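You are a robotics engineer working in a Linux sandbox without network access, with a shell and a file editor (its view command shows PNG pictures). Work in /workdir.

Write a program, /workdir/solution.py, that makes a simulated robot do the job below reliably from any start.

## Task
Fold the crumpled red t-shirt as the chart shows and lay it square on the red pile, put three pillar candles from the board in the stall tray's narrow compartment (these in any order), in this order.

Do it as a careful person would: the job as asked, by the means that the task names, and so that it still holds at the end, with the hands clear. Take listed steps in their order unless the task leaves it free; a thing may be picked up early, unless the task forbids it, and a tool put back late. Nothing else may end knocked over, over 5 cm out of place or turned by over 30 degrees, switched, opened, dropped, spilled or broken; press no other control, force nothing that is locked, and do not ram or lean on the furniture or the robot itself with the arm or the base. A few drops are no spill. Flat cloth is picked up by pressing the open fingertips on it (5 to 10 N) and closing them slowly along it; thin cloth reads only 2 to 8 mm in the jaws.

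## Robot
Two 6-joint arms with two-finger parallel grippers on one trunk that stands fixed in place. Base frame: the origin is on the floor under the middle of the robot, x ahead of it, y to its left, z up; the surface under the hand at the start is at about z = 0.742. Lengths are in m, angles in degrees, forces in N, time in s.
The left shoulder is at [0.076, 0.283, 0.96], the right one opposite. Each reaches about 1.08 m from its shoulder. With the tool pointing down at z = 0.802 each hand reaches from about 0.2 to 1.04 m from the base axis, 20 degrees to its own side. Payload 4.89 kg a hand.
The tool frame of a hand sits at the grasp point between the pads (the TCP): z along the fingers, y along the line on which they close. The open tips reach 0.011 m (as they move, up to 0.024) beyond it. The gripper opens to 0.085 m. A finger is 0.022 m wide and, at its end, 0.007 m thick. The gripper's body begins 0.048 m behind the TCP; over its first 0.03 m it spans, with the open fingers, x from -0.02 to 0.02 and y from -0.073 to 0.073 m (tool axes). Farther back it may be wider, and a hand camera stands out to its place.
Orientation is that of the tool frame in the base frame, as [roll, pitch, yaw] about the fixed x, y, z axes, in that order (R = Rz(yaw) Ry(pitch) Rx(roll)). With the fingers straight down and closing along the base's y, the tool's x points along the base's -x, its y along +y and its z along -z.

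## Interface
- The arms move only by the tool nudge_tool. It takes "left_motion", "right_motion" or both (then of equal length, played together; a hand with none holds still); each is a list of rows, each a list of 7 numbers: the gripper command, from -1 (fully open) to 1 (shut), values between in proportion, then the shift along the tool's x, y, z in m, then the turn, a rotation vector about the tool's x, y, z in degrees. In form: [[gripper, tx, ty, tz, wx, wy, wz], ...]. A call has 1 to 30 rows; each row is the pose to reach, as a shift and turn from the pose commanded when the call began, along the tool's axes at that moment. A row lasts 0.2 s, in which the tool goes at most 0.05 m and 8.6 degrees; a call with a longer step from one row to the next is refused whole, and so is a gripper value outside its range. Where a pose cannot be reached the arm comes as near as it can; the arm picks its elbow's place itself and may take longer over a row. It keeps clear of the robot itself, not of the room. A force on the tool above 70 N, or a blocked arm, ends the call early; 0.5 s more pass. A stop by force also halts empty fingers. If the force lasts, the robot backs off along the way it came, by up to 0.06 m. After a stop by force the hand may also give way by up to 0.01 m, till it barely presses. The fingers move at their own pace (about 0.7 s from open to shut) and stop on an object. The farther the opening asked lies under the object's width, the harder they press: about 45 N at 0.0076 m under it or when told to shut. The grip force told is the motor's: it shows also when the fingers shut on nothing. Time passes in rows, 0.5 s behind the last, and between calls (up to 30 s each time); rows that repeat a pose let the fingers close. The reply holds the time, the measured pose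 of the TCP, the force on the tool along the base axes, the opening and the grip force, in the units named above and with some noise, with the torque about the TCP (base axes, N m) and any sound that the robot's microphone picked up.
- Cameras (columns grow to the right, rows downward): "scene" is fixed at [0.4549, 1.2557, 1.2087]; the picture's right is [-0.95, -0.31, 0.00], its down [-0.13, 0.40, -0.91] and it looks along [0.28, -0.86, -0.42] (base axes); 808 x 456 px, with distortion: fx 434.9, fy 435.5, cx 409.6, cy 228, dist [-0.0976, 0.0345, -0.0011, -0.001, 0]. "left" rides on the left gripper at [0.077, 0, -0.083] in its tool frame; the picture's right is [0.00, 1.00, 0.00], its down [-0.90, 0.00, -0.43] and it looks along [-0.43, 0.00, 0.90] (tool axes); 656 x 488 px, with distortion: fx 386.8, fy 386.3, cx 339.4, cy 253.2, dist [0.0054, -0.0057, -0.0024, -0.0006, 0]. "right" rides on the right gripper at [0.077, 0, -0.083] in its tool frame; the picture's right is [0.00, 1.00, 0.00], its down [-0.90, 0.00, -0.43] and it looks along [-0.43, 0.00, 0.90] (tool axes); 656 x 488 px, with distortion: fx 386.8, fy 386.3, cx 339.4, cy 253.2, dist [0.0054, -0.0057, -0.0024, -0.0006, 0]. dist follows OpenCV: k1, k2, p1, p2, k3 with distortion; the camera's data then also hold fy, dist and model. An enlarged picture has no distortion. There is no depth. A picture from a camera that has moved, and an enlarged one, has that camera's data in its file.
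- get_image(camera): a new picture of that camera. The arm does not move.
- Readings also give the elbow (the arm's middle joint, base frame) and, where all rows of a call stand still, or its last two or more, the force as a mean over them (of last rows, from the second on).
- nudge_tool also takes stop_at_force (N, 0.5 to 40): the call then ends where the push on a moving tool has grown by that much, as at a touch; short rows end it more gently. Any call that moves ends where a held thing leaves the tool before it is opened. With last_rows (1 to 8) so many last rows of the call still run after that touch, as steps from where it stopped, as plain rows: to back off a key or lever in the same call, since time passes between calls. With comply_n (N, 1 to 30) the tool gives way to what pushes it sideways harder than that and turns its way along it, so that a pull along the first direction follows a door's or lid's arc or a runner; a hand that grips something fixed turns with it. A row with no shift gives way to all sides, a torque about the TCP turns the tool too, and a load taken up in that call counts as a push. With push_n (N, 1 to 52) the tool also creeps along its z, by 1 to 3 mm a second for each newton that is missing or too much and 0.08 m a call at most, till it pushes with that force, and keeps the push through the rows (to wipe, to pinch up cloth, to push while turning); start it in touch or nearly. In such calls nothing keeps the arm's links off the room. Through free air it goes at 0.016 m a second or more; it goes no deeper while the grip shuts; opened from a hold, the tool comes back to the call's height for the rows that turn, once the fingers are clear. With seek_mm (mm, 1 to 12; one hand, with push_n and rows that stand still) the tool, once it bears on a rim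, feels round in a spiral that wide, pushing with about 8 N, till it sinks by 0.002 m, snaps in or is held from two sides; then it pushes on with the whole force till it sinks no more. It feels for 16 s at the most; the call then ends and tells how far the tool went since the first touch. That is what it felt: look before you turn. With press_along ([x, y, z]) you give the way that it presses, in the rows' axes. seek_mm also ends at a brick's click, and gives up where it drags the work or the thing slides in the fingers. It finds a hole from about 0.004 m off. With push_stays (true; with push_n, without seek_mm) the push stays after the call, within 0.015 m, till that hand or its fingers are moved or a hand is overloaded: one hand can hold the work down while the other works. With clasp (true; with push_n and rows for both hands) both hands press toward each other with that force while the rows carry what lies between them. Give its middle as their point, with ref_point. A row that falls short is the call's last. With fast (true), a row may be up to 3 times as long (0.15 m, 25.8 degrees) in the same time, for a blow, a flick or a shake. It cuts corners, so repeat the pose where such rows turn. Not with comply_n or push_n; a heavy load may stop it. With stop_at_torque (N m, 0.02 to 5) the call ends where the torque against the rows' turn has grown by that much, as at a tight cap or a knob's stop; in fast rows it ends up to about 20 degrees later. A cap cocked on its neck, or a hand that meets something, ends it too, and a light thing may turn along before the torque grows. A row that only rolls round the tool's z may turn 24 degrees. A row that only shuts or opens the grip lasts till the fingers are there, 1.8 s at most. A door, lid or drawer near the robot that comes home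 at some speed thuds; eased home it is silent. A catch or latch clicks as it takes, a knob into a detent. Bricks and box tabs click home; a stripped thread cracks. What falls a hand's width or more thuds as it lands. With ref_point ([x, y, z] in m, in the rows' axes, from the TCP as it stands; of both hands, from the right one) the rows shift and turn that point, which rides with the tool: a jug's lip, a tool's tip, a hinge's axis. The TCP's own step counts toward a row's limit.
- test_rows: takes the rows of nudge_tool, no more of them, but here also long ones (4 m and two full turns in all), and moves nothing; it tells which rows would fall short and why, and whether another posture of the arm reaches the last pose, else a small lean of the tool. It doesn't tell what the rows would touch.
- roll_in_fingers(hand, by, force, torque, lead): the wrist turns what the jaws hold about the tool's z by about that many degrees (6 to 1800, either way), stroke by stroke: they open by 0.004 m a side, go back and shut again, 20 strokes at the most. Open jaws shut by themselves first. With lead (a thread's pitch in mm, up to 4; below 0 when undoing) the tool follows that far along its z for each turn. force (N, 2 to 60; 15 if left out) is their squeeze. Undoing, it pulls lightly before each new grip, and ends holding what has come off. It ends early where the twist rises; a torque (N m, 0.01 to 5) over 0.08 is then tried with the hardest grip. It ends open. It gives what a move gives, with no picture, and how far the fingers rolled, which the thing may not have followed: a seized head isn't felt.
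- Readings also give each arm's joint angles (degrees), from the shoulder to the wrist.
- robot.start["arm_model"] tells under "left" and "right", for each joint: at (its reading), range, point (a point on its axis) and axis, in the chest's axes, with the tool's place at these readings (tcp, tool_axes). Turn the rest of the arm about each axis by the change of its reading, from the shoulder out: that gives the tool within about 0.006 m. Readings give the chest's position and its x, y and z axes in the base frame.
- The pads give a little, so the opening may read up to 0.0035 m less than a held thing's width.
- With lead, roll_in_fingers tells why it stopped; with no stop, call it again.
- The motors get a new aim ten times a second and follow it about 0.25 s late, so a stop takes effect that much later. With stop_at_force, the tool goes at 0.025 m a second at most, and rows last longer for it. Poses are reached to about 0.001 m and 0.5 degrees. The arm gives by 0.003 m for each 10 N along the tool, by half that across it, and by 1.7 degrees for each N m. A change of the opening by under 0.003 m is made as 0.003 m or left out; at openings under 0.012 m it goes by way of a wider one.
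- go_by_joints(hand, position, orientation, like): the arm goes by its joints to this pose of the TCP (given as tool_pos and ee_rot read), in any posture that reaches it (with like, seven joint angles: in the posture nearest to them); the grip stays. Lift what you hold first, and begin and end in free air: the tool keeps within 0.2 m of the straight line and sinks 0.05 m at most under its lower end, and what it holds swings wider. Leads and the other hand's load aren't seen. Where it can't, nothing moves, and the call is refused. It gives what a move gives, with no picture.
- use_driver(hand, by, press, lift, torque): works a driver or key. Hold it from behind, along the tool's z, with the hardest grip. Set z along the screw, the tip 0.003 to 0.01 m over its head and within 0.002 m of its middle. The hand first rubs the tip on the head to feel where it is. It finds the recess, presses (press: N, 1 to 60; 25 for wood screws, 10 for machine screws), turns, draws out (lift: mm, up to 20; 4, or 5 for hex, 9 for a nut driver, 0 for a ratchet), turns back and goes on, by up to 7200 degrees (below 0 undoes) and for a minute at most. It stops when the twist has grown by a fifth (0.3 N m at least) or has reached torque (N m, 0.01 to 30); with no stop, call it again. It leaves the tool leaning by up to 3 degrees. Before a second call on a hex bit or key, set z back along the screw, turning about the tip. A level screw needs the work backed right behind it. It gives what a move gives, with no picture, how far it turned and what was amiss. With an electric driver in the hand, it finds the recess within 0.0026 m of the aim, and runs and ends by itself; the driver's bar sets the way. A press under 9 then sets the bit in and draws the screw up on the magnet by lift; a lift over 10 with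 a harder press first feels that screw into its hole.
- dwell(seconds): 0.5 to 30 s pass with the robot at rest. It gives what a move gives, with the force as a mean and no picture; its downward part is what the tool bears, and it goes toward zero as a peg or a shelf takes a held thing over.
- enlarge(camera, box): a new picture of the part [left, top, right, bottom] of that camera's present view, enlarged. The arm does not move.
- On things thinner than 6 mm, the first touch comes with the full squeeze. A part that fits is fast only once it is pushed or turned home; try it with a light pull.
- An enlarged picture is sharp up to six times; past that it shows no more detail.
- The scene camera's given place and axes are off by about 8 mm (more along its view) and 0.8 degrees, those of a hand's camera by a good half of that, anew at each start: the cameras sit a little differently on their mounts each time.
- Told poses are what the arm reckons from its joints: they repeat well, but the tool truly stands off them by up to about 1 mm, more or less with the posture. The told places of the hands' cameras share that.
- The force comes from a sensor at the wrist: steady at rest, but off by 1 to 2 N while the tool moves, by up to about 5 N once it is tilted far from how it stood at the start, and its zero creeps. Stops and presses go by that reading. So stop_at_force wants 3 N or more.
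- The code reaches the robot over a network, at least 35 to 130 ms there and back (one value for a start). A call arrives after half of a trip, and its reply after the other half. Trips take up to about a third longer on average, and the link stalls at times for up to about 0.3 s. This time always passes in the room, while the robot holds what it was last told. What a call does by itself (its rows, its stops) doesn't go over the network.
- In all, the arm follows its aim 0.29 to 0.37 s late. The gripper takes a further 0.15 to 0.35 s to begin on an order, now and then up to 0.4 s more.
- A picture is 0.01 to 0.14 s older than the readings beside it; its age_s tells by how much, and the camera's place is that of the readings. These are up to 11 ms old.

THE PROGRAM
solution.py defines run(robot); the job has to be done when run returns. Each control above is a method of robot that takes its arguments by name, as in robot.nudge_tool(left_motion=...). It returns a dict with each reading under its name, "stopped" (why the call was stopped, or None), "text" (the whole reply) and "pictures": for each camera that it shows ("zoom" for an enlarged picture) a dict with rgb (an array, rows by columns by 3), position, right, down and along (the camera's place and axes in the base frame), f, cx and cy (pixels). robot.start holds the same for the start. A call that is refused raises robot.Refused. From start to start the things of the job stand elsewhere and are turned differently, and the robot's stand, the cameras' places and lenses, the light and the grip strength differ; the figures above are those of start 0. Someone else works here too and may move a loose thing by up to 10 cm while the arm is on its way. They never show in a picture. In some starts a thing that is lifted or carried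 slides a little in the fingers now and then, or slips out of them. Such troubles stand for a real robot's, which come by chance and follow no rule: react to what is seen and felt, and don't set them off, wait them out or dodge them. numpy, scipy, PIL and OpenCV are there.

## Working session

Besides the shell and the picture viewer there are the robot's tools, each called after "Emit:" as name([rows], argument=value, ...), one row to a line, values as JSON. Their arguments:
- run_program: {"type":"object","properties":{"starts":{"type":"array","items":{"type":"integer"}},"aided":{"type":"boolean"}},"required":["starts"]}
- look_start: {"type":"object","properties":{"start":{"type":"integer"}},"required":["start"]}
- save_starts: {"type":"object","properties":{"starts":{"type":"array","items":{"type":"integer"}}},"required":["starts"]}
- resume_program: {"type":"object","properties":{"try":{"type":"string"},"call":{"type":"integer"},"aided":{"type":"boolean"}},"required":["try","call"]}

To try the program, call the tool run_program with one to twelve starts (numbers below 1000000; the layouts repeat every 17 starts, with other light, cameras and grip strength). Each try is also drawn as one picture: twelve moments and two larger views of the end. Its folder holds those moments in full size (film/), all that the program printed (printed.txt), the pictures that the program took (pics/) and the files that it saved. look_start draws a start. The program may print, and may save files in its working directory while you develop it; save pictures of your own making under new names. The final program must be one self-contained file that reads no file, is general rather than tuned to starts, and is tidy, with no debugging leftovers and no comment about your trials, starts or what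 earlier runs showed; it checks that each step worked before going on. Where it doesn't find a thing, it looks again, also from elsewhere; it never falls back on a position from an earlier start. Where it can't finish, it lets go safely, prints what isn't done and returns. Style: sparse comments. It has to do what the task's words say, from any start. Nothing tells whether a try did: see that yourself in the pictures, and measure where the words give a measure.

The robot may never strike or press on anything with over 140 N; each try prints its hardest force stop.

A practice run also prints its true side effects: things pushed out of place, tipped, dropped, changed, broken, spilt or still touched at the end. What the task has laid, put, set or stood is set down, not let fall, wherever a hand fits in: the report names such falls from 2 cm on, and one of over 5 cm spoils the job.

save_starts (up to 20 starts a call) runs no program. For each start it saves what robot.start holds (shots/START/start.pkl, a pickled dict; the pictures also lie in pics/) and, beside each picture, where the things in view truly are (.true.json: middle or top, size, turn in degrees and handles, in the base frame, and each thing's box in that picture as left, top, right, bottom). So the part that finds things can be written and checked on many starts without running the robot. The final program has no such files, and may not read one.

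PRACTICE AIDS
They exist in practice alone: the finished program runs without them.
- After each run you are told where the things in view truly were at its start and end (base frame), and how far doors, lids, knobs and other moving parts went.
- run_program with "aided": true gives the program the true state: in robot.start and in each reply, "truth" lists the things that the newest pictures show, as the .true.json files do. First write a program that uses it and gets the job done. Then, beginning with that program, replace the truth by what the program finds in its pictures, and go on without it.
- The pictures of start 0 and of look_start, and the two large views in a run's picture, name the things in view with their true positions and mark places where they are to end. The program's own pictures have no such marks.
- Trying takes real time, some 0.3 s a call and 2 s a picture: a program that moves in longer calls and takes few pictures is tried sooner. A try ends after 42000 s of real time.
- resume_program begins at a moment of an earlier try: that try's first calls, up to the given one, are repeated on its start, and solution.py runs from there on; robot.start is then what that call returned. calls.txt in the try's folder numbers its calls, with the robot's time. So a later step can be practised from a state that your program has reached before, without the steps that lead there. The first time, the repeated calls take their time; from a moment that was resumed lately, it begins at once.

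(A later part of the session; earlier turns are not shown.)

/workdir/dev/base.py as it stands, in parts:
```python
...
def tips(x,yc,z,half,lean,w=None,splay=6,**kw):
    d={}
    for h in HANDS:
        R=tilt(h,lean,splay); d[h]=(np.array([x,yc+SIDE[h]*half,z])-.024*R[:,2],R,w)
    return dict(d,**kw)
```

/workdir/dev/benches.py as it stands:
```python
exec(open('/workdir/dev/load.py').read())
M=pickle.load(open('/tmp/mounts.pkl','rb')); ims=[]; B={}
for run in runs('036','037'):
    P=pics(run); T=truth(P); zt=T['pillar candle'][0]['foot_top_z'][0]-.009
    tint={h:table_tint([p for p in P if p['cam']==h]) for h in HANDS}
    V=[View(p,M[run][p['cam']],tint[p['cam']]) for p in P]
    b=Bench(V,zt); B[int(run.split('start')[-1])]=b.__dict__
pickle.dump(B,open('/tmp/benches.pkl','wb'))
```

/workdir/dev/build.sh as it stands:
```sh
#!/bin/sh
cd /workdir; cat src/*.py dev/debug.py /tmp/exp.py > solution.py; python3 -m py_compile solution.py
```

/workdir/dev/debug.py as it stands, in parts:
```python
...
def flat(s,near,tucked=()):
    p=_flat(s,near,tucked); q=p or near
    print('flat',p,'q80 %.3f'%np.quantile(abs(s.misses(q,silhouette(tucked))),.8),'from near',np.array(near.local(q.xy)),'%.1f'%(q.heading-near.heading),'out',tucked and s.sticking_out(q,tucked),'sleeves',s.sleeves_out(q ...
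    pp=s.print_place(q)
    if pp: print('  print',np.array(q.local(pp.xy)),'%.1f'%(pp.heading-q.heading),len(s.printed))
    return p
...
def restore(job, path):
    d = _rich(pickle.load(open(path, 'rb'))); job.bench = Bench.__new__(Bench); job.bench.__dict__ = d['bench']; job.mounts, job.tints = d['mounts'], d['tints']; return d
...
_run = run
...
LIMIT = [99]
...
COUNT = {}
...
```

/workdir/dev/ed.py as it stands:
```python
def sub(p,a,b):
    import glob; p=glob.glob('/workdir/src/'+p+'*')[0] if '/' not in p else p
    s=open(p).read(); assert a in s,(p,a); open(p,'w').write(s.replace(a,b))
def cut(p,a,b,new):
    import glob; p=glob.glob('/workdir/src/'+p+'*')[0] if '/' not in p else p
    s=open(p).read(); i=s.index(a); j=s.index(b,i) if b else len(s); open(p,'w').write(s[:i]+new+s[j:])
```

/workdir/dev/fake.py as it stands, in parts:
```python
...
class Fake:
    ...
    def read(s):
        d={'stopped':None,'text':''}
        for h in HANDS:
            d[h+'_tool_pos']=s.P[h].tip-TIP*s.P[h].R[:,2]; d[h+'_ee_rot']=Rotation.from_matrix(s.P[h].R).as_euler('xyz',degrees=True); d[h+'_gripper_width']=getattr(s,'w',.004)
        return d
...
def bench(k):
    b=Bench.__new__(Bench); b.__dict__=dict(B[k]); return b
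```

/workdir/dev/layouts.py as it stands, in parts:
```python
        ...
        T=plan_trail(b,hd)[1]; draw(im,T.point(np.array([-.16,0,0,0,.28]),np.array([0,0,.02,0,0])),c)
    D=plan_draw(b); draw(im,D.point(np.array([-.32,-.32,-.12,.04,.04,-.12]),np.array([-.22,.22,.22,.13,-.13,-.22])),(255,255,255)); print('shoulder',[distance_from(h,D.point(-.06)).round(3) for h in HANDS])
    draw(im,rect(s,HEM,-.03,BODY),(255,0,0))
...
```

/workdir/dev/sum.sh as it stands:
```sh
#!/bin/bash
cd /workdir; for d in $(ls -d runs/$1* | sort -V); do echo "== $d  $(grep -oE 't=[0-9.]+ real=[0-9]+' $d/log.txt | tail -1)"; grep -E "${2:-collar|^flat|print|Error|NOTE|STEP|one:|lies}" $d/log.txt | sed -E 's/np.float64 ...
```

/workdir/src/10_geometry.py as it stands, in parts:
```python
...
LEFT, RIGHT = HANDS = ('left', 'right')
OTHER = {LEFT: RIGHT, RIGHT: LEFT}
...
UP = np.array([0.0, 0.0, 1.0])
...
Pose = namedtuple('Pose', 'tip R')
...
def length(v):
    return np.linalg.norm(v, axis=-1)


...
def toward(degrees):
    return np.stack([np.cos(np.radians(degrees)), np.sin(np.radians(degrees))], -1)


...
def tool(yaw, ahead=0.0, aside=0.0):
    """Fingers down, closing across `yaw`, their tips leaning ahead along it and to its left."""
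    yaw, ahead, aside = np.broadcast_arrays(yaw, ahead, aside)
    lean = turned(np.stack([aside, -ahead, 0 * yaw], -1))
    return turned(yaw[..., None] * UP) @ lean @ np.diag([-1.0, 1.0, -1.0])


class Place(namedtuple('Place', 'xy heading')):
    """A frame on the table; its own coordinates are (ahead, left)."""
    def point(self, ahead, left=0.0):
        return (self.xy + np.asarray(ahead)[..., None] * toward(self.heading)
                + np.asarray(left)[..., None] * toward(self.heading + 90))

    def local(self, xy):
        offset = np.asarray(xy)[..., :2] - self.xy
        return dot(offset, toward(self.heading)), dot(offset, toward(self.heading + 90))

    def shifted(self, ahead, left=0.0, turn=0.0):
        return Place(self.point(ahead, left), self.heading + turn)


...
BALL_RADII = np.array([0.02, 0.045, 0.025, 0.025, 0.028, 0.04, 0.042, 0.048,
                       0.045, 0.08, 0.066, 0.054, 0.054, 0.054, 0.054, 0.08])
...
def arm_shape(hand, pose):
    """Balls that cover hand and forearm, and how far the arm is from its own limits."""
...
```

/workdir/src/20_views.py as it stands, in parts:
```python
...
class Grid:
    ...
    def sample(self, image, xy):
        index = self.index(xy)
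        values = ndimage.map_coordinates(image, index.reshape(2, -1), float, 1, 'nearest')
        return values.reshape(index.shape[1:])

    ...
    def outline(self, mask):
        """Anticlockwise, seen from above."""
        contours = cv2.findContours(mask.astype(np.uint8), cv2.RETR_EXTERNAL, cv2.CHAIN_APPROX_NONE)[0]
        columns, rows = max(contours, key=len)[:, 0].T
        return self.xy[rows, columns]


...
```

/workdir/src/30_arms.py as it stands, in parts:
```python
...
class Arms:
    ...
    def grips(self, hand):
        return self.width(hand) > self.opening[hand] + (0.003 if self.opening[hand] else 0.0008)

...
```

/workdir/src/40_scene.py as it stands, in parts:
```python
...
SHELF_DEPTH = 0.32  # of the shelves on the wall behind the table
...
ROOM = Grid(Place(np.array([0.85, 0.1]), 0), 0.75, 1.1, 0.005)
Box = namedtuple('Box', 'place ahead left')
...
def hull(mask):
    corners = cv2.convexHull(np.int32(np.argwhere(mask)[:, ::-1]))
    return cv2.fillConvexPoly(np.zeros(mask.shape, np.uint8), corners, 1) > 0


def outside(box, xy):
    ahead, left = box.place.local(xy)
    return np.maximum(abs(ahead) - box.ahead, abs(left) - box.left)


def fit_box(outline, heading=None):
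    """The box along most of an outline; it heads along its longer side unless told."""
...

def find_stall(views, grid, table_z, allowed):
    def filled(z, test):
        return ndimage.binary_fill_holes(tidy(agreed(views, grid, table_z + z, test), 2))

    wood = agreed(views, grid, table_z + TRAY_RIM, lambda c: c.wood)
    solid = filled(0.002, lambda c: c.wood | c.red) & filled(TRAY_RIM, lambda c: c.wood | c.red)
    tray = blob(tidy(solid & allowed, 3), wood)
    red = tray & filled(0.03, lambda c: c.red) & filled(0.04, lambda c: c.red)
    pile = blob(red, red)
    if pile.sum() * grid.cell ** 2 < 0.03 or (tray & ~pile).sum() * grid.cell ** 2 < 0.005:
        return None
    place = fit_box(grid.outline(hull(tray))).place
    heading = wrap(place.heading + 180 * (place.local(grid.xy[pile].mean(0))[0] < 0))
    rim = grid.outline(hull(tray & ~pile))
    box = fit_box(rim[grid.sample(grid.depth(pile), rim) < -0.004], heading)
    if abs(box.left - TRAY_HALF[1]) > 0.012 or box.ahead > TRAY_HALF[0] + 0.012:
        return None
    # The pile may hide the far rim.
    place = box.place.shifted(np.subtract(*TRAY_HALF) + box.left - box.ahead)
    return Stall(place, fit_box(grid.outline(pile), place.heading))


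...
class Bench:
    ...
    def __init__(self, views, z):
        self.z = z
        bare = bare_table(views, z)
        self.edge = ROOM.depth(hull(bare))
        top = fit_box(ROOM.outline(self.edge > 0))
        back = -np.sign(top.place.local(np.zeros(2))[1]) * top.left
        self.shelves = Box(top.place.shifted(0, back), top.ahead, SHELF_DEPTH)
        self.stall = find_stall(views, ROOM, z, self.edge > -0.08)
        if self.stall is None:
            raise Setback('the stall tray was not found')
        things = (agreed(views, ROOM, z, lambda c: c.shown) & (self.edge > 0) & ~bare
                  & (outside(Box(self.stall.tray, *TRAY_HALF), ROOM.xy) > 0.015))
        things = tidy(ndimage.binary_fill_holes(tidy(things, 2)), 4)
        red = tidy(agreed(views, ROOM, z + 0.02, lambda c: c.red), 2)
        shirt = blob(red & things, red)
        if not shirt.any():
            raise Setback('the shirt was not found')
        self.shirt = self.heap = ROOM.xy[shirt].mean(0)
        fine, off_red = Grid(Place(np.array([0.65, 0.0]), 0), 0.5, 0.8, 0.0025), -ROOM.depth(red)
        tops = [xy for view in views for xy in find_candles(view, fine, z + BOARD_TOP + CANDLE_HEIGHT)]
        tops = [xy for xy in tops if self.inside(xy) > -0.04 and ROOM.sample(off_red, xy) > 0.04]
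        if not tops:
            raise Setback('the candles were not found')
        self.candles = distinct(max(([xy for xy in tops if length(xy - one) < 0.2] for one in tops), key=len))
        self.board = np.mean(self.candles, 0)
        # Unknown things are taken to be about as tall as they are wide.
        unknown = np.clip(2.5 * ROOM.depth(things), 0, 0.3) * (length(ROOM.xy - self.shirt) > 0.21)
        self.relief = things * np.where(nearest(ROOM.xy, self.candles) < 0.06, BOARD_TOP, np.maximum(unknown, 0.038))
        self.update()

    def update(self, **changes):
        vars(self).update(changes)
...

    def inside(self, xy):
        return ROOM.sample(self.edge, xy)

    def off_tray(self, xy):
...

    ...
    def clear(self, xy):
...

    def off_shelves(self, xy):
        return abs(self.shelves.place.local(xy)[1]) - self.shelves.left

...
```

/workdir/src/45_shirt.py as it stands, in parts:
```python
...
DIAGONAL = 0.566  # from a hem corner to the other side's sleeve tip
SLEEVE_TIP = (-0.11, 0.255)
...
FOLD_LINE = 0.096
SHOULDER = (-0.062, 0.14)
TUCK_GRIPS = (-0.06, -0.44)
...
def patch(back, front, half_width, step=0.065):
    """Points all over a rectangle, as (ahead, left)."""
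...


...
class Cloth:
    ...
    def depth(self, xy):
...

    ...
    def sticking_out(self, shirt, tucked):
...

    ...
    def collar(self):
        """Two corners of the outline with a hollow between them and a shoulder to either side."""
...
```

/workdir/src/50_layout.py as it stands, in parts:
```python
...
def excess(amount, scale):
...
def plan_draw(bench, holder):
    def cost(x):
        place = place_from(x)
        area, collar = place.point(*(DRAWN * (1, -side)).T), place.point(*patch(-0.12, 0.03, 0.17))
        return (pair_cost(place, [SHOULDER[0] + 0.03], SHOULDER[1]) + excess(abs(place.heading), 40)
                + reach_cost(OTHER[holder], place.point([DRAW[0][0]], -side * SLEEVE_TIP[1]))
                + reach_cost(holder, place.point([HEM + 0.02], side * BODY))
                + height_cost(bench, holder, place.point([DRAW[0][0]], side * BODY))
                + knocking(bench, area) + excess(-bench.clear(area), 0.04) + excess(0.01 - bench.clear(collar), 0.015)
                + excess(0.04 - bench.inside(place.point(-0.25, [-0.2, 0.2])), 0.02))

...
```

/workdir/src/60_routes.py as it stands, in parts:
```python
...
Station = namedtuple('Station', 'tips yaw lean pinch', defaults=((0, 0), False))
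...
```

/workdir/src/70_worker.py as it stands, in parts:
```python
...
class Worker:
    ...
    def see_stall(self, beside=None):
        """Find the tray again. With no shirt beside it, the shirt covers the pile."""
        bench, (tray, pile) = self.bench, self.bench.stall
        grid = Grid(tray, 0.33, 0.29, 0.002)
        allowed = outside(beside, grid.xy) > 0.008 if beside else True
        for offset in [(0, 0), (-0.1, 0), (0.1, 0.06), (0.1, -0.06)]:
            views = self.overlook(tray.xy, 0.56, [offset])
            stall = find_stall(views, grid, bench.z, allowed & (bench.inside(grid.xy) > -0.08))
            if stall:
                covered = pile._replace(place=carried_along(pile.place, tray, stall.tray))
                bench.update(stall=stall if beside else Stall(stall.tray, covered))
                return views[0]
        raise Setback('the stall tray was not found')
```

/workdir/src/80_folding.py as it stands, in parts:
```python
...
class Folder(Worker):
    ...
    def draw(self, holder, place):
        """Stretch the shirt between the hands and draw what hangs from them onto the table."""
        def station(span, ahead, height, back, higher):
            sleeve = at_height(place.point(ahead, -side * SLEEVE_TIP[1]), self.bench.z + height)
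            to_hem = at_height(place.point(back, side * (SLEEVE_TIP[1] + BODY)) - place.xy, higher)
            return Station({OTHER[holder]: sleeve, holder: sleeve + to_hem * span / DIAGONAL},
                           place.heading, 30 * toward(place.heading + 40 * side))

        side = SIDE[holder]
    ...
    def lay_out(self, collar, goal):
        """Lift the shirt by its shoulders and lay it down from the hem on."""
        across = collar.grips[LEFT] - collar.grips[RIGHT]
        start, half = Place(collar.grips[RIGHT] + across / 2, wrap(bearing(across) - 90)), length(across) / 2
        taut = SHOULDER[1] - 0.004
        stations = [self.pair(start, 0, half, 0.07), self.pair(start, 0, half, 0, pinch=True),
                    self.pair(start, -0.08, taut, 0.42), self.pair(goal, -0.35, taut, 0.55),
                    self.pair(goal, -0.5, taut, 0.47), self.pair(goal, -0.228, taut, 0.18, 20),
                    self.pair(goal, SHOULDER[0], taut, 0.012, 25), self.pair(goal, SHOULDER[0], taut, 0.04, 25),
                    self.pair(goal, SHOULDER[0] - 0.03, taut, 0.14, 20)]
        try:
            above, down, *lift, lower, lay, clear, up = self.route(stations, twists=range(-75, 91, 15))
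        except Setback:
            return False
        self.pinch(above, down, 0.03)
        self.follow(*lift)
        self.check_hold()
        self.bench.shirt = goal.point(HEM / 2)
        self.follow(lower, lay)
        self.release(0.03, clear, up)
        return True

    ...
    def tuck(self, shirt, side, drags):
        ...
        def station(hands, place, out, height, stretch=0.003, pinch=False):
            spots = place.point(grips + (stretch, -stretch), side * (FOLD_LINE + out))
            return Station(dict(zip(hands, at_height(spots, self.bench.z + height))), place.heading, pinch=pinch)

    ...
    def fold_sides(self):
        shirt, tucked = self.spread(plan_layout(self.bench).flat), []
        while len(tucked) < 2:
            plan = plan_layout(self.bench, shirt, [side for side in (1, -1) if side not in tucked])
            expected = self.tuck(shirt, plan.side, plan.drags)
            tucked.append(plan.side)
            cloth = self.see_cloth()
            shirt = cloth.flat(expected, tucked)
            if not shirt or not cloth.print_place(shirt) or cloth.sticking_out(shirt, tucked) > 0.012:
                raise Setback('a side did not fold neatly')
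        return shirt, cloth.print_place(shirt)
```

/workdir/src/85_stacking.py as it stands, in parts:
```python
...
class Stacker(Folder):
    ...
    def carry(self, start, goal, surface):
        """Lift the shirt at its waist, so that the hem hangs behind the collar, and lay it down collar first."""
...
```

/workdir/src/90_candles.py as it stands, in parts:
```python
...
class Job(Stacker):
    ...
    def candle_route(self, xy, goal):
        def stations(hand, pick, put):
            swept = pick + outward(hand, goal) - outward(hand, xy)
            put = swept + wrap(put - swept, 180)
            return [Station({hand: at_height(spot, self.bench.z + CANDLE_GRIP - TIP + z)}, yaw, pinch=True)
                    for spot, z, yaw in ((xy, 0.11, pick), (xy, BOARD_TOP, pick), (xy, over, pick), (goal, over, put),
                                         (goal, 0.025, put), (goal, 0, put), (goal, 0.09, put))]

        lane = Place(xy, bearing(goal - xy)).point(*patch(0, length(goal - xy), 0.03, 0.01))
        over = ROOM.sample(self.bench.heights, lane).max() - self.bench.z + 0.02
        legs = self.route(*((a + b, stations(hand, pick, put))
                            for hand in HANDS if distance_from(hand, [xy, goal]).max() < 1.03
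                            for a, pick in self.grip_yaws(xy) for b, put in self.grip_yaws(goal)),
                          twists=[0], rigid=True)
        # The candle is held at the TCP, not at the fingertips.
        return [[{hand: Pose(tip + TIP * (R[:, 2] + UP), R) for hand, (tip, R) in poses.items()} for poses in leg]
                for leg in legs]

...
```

```bash
cd /workdir && cat > /tmp/e.py <<'E'
exec(open('/workdir/dev/ed.py').read())
cut('40',"        self.edge = ROOM.depth(hull(bare))","        if self.stall is None",'''        self.top = top = fit_box(ROOM.outline(hull(bare)))
        back = -np.sign(top.place.local(np.zeros(2))[1]) * top.left
        self.shelves = Box(top.place.shifted(0, back), top.ahead, SHELF_DEPTH)
        self.stall = find_stall(views, ROOM, z, self.inside(ROOM.xy) > 0.005)
''')
sub('40',"(self.edge > 0) & ~bare","hull(bare) & ~bare")
sub('40',"return ROOM.sample(self.edge, xy)","return -outside(self.top, xy)")
sub('40','''    def off_shelves(''','''    def highest(self, xy):
        return ROOM.sample(self.heights, xy).max() - self.z

    def off_shelves(''')
sub('90',"ROOM.sample(self.bench.heights, lane).max() - self.bench.z + 0.02","self.bench.highest(lane) + 0.02")
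sub('70','''        allowed = outside(beside, grid.xy) > 0.008 if beside else True
''','''        allowed = (bench.inside(grid.xy) > 0.005) | (bench.off_tray(grid.xy) < 0.005)
        if beside:
            allowed &= outside(beside, grid.xy) > 0.008
''')
sub('70',"allowed & (bench.inside(grid.xy) > -0.08))","allowed)")
sub('80','''            return Station({OTHER[holder]: sleeve, holder: sleeve + to_hem * span / DIAGONAL},
                           place.heading, 30 * toward(place.heading + 40 * side))
''','''            tips = {OTHER[holder]: sleeve, holder: sleeve + to_hem * span / DIAGONAL}
            under = [Place(tip[:2], place.heading).point(*patch(-0.04, 0.09, 0.04, 0.01)) for tip in tips.values()]
            rise = max(self.bench.z + self.bench.highest(xy) + 0.015 - tip[2] for xy, tip in zip(under, tips.values()))
            return Station({hand: tip + max(rise, 0) * UP for hand, tip in tips.items()},
                           place.heading, 30 * toward(place.heading + 40 * side))
''')
sub('50','''                + excess(0.04 - bench.inside(place.point(-0.25''','''                + excess(0.03 - bench.clear(place.point([SLEEVE_TIP[0]], -side * SLEEVE_TIP[1])), 0.04)
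                + excess(0.04 - bench.inside(place.point(-0.25''')
sub('80','''        taut = SHOULDER[1] - 0.004
''','''        taut, grips = SHOULDER[1] - 0.004, np.array(list(collar.grips.values()))
        if np.minimum(self.bench.clear(grips), self.bench.inside(grips)).min() < 0.02:
            return False
''')
sub('80',"side * (FOLD_LINE + out))","side * (FOLD_LINE + out - TAPER))")
sub('45',"SHOULDER =","TAPER = np.array([0, 0.005])  # keeps the hem hidden under the shoulders\nSHOULDER =")
sub('80',"cloth.sticking_out(shirt, tucked) > 0.012","cloth.sticking_out(shirt, tucked) > 0.018")
sub('/workdir/dev/sum.sh',"one:|lies","Not done|shirt lies")
sub('/workdir/dev/layouts.py',"D=plan_draw(b);","D=plan_draw(b,RIGHT);")
E
python3 /tmp/e.py; python3 dev/benches.py; sed -i 's/"${2:-collar|^flat|print|/"${2:-collar .* Collar|^flat|  print|/' dev/sum.sh; sed -i 's/|Error|/|Error:|/' dev/sum.sh; cat dev/sum.sh; cat > /tmp/exp.py <<'E'
def main(robot):
    LIMIT[0]=0; COUNT.update(unfurl=2,tuck=2)
    _run(robot)
E
dev/build.sh
```

```text
#!/bin/bash
cd /workdir; for d in $(ls -d runs/$1* | sort -V); do echo "== $d  $(grep -oE 't=[0-9.]+ real=[0-9]+' $d/log.txt | tail -1)"; grep -E "${2:-collar .* Collar|^flat|  print|Error:|NOTE|STEP|Not done|shirt lies}" $d/log.txt | sed -E 's/np.float64//g; s/array//g; s/([0-9]\.[0-9]{3})[0-9]+/\1/g' | cut -c1-${W:-170}; done
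```

Emit:
run_program(starts=[121,105])

```text
start 121: the program ran to its end; ended at 173 s after 59 calls; force stops 0; side effects: none; picture: runs/050_start121/film.png
truly, at the start (base frame, m): red t-shirt middle [1.002, -0.556, 0.757], its own corners (two of the hem, then the upper outer ends) [[0.974, -0.632, 0.736], [0.901, -0.475, 0.736], [1.03, -0.492, 0.735], [1.014, -0.577, 0.735]], the middle of its top edge [1.031, -0.49, 0.736], 19% lying open; pillar candle middle [0.642, -0.544, 0.777], turned 157.0 degrees; stall tray's narrow compartment top [0.738, 0.235, 0.736], turned -102.0 degrees; pillar candle middle [0.699, -0.412, 0.777], turned 157.0 degrees; pillar candle middle [0.67, -0.478, 0.777], turned 157.0 degrees; board middle [0.674, -0.469, 0.735], turned 157.0 degrees
truly, at the end (base frame, m): red t-shirt middle [0.754, -0.212, 0.738], its own corners (two of the hem, then the upper outer ends) [[0.962, -0.401, 0.732], [0.779, -0.204, 0.732], [0.564, -0.173, 0.661], [0.922, -0.059, 0.733]], the middle of its top edge [0.711, -0.182, 0.747], 45% lying open; pillar candle middle [0.642, -0.544, 0.777], turned 157.0 degrees; stall tray's narrow compartment top [0.738, 0.235, 0.736], turned -102.0 degrees; pillar candle middle [0.699, -0.412, 0.777], turned 157.0 degrees; pillar candle middle [0.67, -0.478, 0.777], turned 157.0 degrees; plastic tray middle [0.982, -0.568, 0.748], turned -92.0 degrees; board middle [0.674, -0.469, 0.735], turned 157.0 degrees; folding chart middle [1.23, -0.159, 0.863], turned -105.0 degrees; centring bar middle [0.908, -0.456, 0.479], turned -14.0 degrees

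start 105: the program ran to its end; ended at 289 s after 109 calls; force stops 0; side effects: none; picture: runs/050_start105/film.png
truly, at the start (base frame, m): red t-shirt middle [0.814, -0.251, 0.759], its own corners (two of the hem, then the upper outer ends) [[0.799, -0.33, 0.738], [0.701, -0.188, 0.738], [0.83, -0.183, 0.738], [0.829, -0.269, 0.737]], the middle of its top edge [0.832, -0.18, 0.738], 19% lying open; pillar candle middle [0.458, -0.192, 0.779], turned 88.0 degrees; stall tray's narrow compartment top [0.419, 0.458, 0.738], turned -89.0 degrees; pillar candle middle [0.529, -0.194, 0.779], turned 88.0 degrees; pillar candle middle [0.386, -0.19, 0.779], turned 88.0 degrees; plastic tray middle [0.796, -0.266, 0.751], turned -82.0 degrees; board middle [0.468, -0.192, 0.737], turned 88.0 degrees
truly, at the end (base frame, m): red t-shirt middle [0.583, 0.457, 0.794], its own corners (two of the hem, then the upper outer ends) [[0.708, 0.55, 0.793], [0.71, 0.371, 0.788], [0.645, 0.459, 0.789], [0.634, 0.56, 0.803]], the middle of its top edge [0.688, 0.455, 0.794], 30% lying open; pillar candle middle [0.458, -0.192, 0.779], turned 88.0 degrees; stall tray's narrow compartment top [0.419, 0.458, 0.738], turned -89.0 degrees; pillar candle middle [0.529, -0.194, 0.779], turned 88.0 degrees; pillar candle middle [0.386, -0.19, 0.779], turned 88.0 degrees; stall tray middle [0.563, 0.46, 0.744], turned -89.0 degrees; folded red t-shirt middle [0.595, 0.459, 0.77], turned -89.0 degrees; folded red t-shirt middle [0.602, 0.463, 0.749], turned -90.0 degrees
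```

```bash
cd /workdir; dev/sum.sh 050; ASP=1 python3 dev/sheet.py 050 6 316 ortho
```

```text
== runs/050_start105  t=289.3 real=1610
STEP unfurl call 21 t=40.2
STEP draw call 35 t=79.9 right Place(xy=([0.775, 0.042]), heading=(-18.149))
  collar 0.7 Collar(place=Place(xy=([0.723, 0.122]), heading=(-10.302)), grips={'left': ([0.685, 0.268]), 'right': ([ 0.635, -0.001])})
flat None q80 0.006 from near [0. 0.] 0.0 out () sleeves False
  print [-0.12  0.  ] 1.1 283
STEP lay_out call 43 t=103.3 Place(xy=([0.868, 0.098]), heading=(8.010))
  collar 0.8 Collar(place=Place(xy=([0.872, 0.101]), heading=(8.508)), grips={'left': ([0.79 , 0.228]), 'right': ([ 0.826, -0.043])})
flat Place(xy=([0.877, 0.101]), heading=(9.663)) q80 0.010 from near [ 0.005 -0.001] 1.2 out () sleeves False
  print [-0.17  -0.001] 1.4 845
STEP lay_out call 54 t=132.3 Place(xy=([0.868, 0.098]), heading=(8.010))
  collar 1.0 Collar(place=Place(xy=([0.878, 0.107]), heading=(9.143)), grips={'left': ([0.792, 0.231]), 'right': ([ 0.835, -0.038])})
flat Place(xy=([0.881, 0.106]), heading=(10.739)) q80 0.008 from near [ 0.003 -0.002] 1.6 out () sleeves False
  print [-0.168 -0.004] 1.6 806
STEP lay_out call 65 t=168.0 Place(xy=([0.868, 0.098]), heading=(8.010))
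  collar 1.0 Collar(place=Place(xy=([0.874, 0.101]), heading=(8.476)), grips={'left': ([0.789, 0.226]), 'right': ([ 0.828, -0.044])})
flat Place(xy=([0.878, 0.101]), heading=(9.521)) q80 0.007 from near [ 0.004 -0.001] 1.0 out () sleeves False
  print [-0.165 -0.004] 0.8 814
STEP tuck call 76 t=201.1 Place(xy=([0.878, 0.101]), heading=(9.521)) -1
flat Place(xy=([0.882, 0.084]), heading=(11.812)) q80 0.008 from near [0.002 0.01 ] -0.1 out 0.003 sleeves False
  print [-0.166 -0.007] -0.6 813
STEP tuck call 87 t=228.5 Place(xy=([0.882, 0.084]), heading=(11.812)) 1
flat Place(xy=([0.881, 0.118]), heading=(13.582)) q80 0.008 from near [0.006 0.   ] 1.3 out 0.004 sleeves False
  print [-0.169 -0.008] 2.8 897
STEP stack call 98 t=257.5 Place(xy=([0.881, 0.118]), heading=(13.582)) Place(xy=([0.719, 0.071]), heading=(16.390))
STEP carry call 100 t=260.6 Place(xy=([0.66 , 0.065]), heading=(13.582)) Place(xy=([0.593, 0.458]), heading=(0.012)) 0.047
NOTE a pose was not reached ['place_shirt', 'traced', 'stack', 'traced', 'carry', 'release', 'move'] t=289.3
RuntimeError: too many setbacks
== runs/050_start121  t=173.3 real=1032
STEP unfurl call 21 t=43.8
STEP draw call 34 t=85.2 right Place(xy=([ 0.88 , -0.156]), heading=(-12.824))
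  collar 2.9 Collar(place=Place(xy=([ 0.881, -0.083]), heading=(-25.758)), grips={'left': ([0.884, 0.071]), 'right': ([ 0.76 , -0.178])})
flat None q80 0.006 from near [0. 0.] 0.0 out () sleeves False
STEP lay_out call 42 t=107.9 Place(xy=([ 1.024, -0.198]), heading=(-7.030))
STEP unfurl call 42 t=107.9
STEP draw call 54 t=151.8 left Place(xy=([ 0.93 , -0.123]), heading=(24.263))
NOTE a pose was not reached ['place_shirt', 'fold_sides', 'spread', 'traced', 'unfurl', 'traced', 'draw', 'release', 'move'] t=173.3
RuntimeError: too many setbacks
```

View /tmp/a.png

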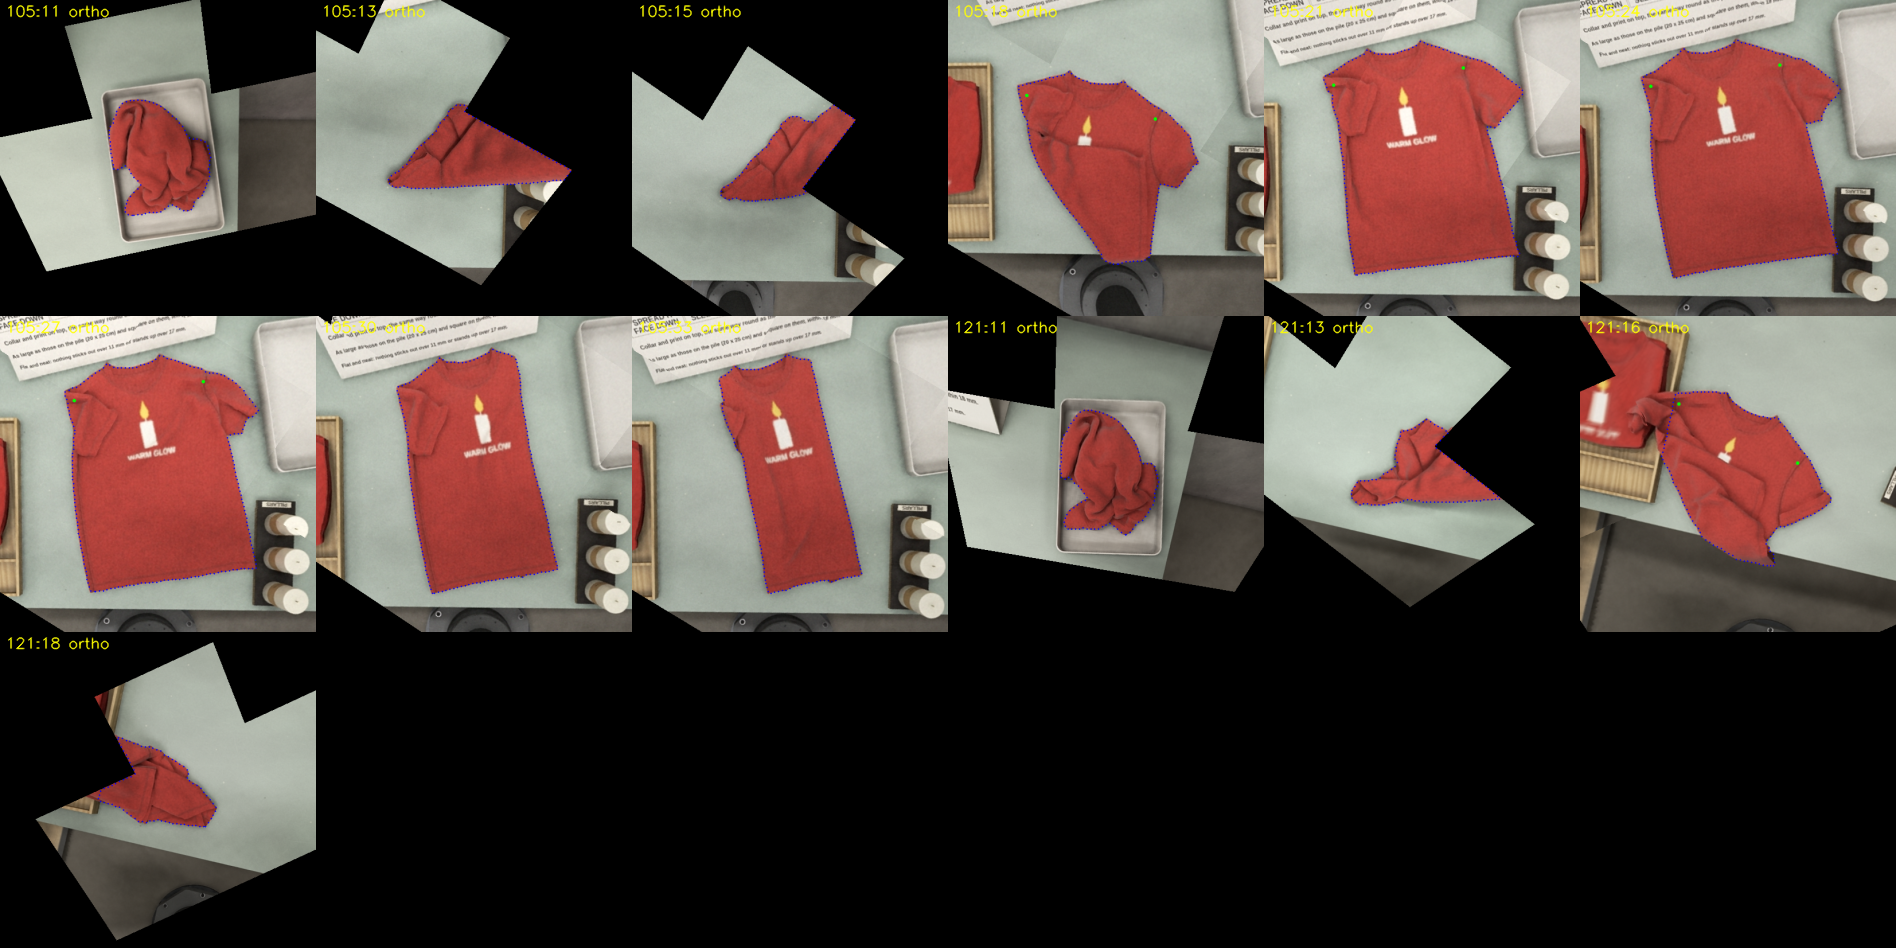

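```bash
cd /workdir; grep -B10 "NOTE" runs/050_start105/log.txt | cut -c1-300;  grep -B5 "NOTE" runs/050_start121/log.txt | cut -c1-300; ls runs/050_start105/film; python3 -c "
import cv2,glob
f=sorted(glob.glob('runs/050_start105/film/*'));print([cv2.imread(x).shape for x in f[-3:]])"
```

```text
  route l: yaw -76 leans [0, 0, 0, 0, 0, 0, 0, 0, 10, 20, 20, 20, 10] r: yaw -256 leans [0, 0, 10, 22, 36, 50, 42, 28, 32, 41, 41, 41, 32]
  [carry/pinch/travel] t=268.9 real=1413 l: p=[0.6404, 0.1396, 0.8249] F=[0.0, 0.3, -0.2] w=0.0465 r: p=[0.6767, -0.01, 0.825] F=[-0.1, 0.1, 0.6] w=0.0459
  [carry/pinch/follow] t=270.1 real=1417 l: p=[0.6415, 0.1386, 0.7644] F=[0.2, 0.2, 0.8] w=0.0465 r: p=[0.6785, -0.0095, 0.7647] F=[0.3, 0.7, 0.3] w=0.0459
  [stack/carry/pinch] t=271.4 real=1431 l: p=[0.6417, 0.1384, 0.7612] F=[0.22, 0.06, 1.51] w=0.0465 r: p=[0.6787, -0.0089, 0.7613] F=[-0.26, 0.45, 3.09] w=0.0459
  [stack/carry/pinch] t=274.6 real=1473 l: p=[0.6424, 0.1386, 0.7634] F=[0.38, 1.21, 6.43] w=0.0079 r: p=[0.6784, -0.0083, 0.7631] F=[1.25, 1.21, 6.06] w=0.0043
  [stack/carry/follow] t=277.8 real=1506 l: p=[0.6434, 0.1386, 1.1036] F=[0.5, 0.2, 0.1] w=0.0076 r: p=[0.6761, -0.0101, 1.1043] F=[0.8, 0.0, -0.4] w=0.004
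  [stack/carry/follow] t=281.6 real=1540 l: p=[0.7324, 0.5341, 1.1042] F=[0.5, 0.0, -0.1] w=0.0073 r: p=[0.7169, 0.371, 1.0962] F=[1.7, -2.2, -1.3] w=0.004
  [stack/carry/follow] t=286.1 real=1592 l: p=[0.4749, 0.5335, 0.8209] F=[0.7, 0.9, 1.3] w=0.0073 r: p=[0.4697, 0.3784, 0.8168] F=[2.3, -1.3, 0.0] w=0.0036
  [stack/carry/release] t=288.1 real=1610 l: p=[0.4588, 0.5341, 0.833] F=[-0.1, 0.8, 0.3] w=0.0205 r: p=[0.455, 0.3785, 0.8263] F=[1.6, -1.4, -0.8] w=0.0195 right hand out of reach, approached as far as the arm can: row 3 (row 3: the arm would meet the other arm; short by 0.004 m and 0.0 degrees)
  [stack/carry/release] t=289.3 real=1610
NOTE a pose was not reached ['place_shirt', 'traced', 'stack', 'traced', 'carry', 'release', 'move'] t=289.3
  [spread/unfurl/draw] t=162.7 real=938 l: p=[0.8926, 0.0725, 1.3465] F=[1.3, -1.8, -3.0] w=0.004 r: p=[1.075, -0.3318, 0.9903] F=[-0.8, 2.4, 1.9] w=0.0032 stopped in row 26 (right hand): the force on the tool changed by as much as was asked; the commanded pose now lies on the row's line, as far alo
  route r: yaw 24 leans [40, 41, 32, 32, 32] l: yaw 13 leans [50, 45, 30, 32, 32]
  [unfurl/draw/follow] t=169.7 real=1012 l: p=[0.4616, -0.1568, 0.7906] F=[0.4, 0.1, 0.6] w=0.004 r: p=[0.9257, -0.4121, 0.7744] F=[-0.2, 1.1, 0.0] w=0.0032
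  [unfurl/draw/release] t=172.2 real=1027 l: p=[0.46, -0.156, 0.9108] F=[-0.9, 0.6, 0.3] w=0.0504 r: p=[0.9262, -0.4095, 0.9112] F=[1.2, 0.2, -0.1] w=0.0496 left hand out of reach, approached as far as the arm can: row 5 (row 5: the arm would meet the other arm; short by 0.014 m and 0.0 degrees)
  [unfurl/draw/release] t=173.3 real=1032
NOTE a pose was not reached ['place_shirt', 'fold_sides', 'spread', 'traced', 'unfurl', 'traced', 'draw', 'release', 'move'] t=173.3
00_0s.png
01_19s.png
02_40s.png
03_59s.png
04_80s.png
05_102s.png
06_120s.png
07_149s.png
08_177s.png
09_210s.png
10_252s.png
11_289s.png
[(400, 640, 3), (400, 640, 3), (400, 640, 3)]
```

```bash
cd /workdir; cat >> dev/fake.py <<'E'
exec('def _plain'+open('/workdir/dev/debug.py').read().split('def _plain')[1].split('import traceback')[0])
def job(path):
    f=Job(Fake()); d=restore(f,'/workdir/runs/'+path+'.pkl'); f.look=lambda h:None; return f,list(d.get('args',{}).values())
E
cat > /tmp/g.py <<'E'
exec(open('/workdir/dev/fake.py').read())
def show(legs):
    for leg in legs:
        P=leg[-1]; a,b=(arm_shape(h,P[h])[0] for h in HANDS); G=length(a[:,None]-b)-BALL_RADII[:,None]-BALL_RADII
        print(P[LEFT].tip,P[RIGHT].tip,[(divmod(int(i),len(a)),round(float(G.flat[i]),3)) for i in G.argsort(None)[:4]])
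    return a,b
_r=best_route
def best_route(*a):
    global L; L=_r(*a); return L
f,a=job('050_start105/state100'); f.carry(*a); x,y=show(L[-7:]); print(np.hstack([x,y]).round(3))
f,a=job('050_start121/state54'); f.robot.P={LEFT:Pose(np.array([.7,.15,1.1]),tool(0)),RIGHT:Pose(np.array([.7,-.15,.8]),tool(0))}; f.arms.reading=f.robot.read(); f.holding=set(HANDS); f.arms.opening=dict.fromkeys(HANDS,0); f.draw(*a); x,y=show(L[-2:]); print(np.hstack([x,y]).round(3))
E
python3 /tmp/g.py
```

```text
[0.7329 0.534  0.9979] [0.7329 0.382  0.9979] [((1, 1), 0.104), ((1, 0), 0.11), ((3, 1), 0.121), ((0, 0), 0.123)]
[0.6489 0.534  0.9729] [0.6489 0.382  0.9729] [((1, 1), 0.091), ((1, 0), 0.105), ((3, 1), 0.109), ((5, 1), 0.11)]
[0.5789 0.534  0.9079] [0.5789 0.382  0.9079] [((8, 7), 0.057), ((8, 6), 0.071), ((1, 1), 0.077), ((9, 7), 0.079)]
[0.5089 0.534  0.8329] [0.5089 0.382  0.8329] [((8, 7), 0.045), ((8, 6), 0.06), ((9, 7), 0.061), ((1, 1), 0.077)]
[0.4839 0.534  0.7979] [0.4839 0.382  0.7979] [((8, 7), 0.042), ((9, 7), 0.056), ((8, 6), 0.057), ((9, 6), 0.076)]
[0.4589 0.534  0.8179] [0.4589 0.382  0.8179] [((8, 7), 0.038), ((9, 7), 0.049), ((8, 6), 0.053), ((9, 6), 0.071)]
[0.4529 0.534  0.9099] [0.4529 0.382  0.9099] [((8, 7), 0.044), ((8, 6), 0.058), ((9, 7), 0.058), ((9, 6), 0.075)]
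[[ 0.449  0.534  0.932  0.442  0.378  0.929]
 [ 0.439  0.534  0.988  0.414  0.369  0.977]
 [ 0.479  0.534  0.995  0.379  0.371  0.957]
 [ 0.4    0.534  0.981  0.448  0.367  0.997]
 [ 0.433  0.616  1.022  0.4    0.282  0.993]
 [ 0.428  0.534  1.052  0.381  0.358  1.033]
 [ 0.417  0.534  1.111  0.351  0.348  1.084]
 [ 0.404  0.534  1.186  0.314  0.336  1.148]
 [ 0.33   0.471  1.158  0.277  0.258  1.095]
 [ 0.29   0.52   1.158  0.333  0.227  1.095]
 [ 0.232  0.589  1.158  0.412  0.184  1.095]
 [ 0.195  0.532  1.202  0.359  0.129  1.122]
 [ 0.145  0.49   1.246  0.324  0.064  1.148]
 [ 0.094  0.449  1.289  0.289 -0.001  1.175]
 [ 0.044  0.407  1.333  0.253 -0.065  1.201]
 [ 0.071  0.273  1.376  0.113 -0.073  1.228]]
[ 0.4573 -0.1411  0.7702] [ 0.9349 -0.401   0.7553] [((7, 15), 0.128), ((9, 15), 0.189), ((6, 15), 0.192), ((8, 15), 0.213)]
[ 0.4573 -0.1411  0.9052] [ 0.9349 -0.401   0.8903] [((7, 15), 0.058), ((6, 15), 0.121), ((9, 15), 0.135), ((8, 15), 0.15)]
[[ 0.449 -0.149  0.924  0.926 -0.409  0.909]
 [ 0.427 -0.169  0.973  0.904 -0.429  0.958]
 [ 0.409 -0.134  0.979  0.887 -0.394  0.964]
 [ 0.445 -0.204  0.966  0.922 -0.464  0.951]
 [ 0.347 -0.208  0.962  0.825 -0.467  0.947]
 [ 0.402 -0.192  1.028  0.879 -0.452  1.013]
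 [ 0.379 -0.214  1.079  0.856 -0.474  1.064]
 [ 0.349 -0.241  1.144  0.827 -0.501  1.129]
 [ 0.298 -0.154  1.14   0.741 -0.47   1.086]
 [ 0.35  -0.117  1.14   0.724 -0.532  1.086]
 [ 0.424 -0.066  1.14   0.699 -0.618  1.086]
 [ 0.367 -0.019  1.173  0.636 -0.58   1.118]
 [ 0.326  0.04   1.205  0.567 -0.561  1.151]
 [ 0.285  0.098  1.238  0.499 -0.542  1.183]
 [ 0.244  0.156  1.271  0.43  -0.523  1.216]
 [ 0.105  0.146  1.303  0.393 -0.388  1.248]]
```

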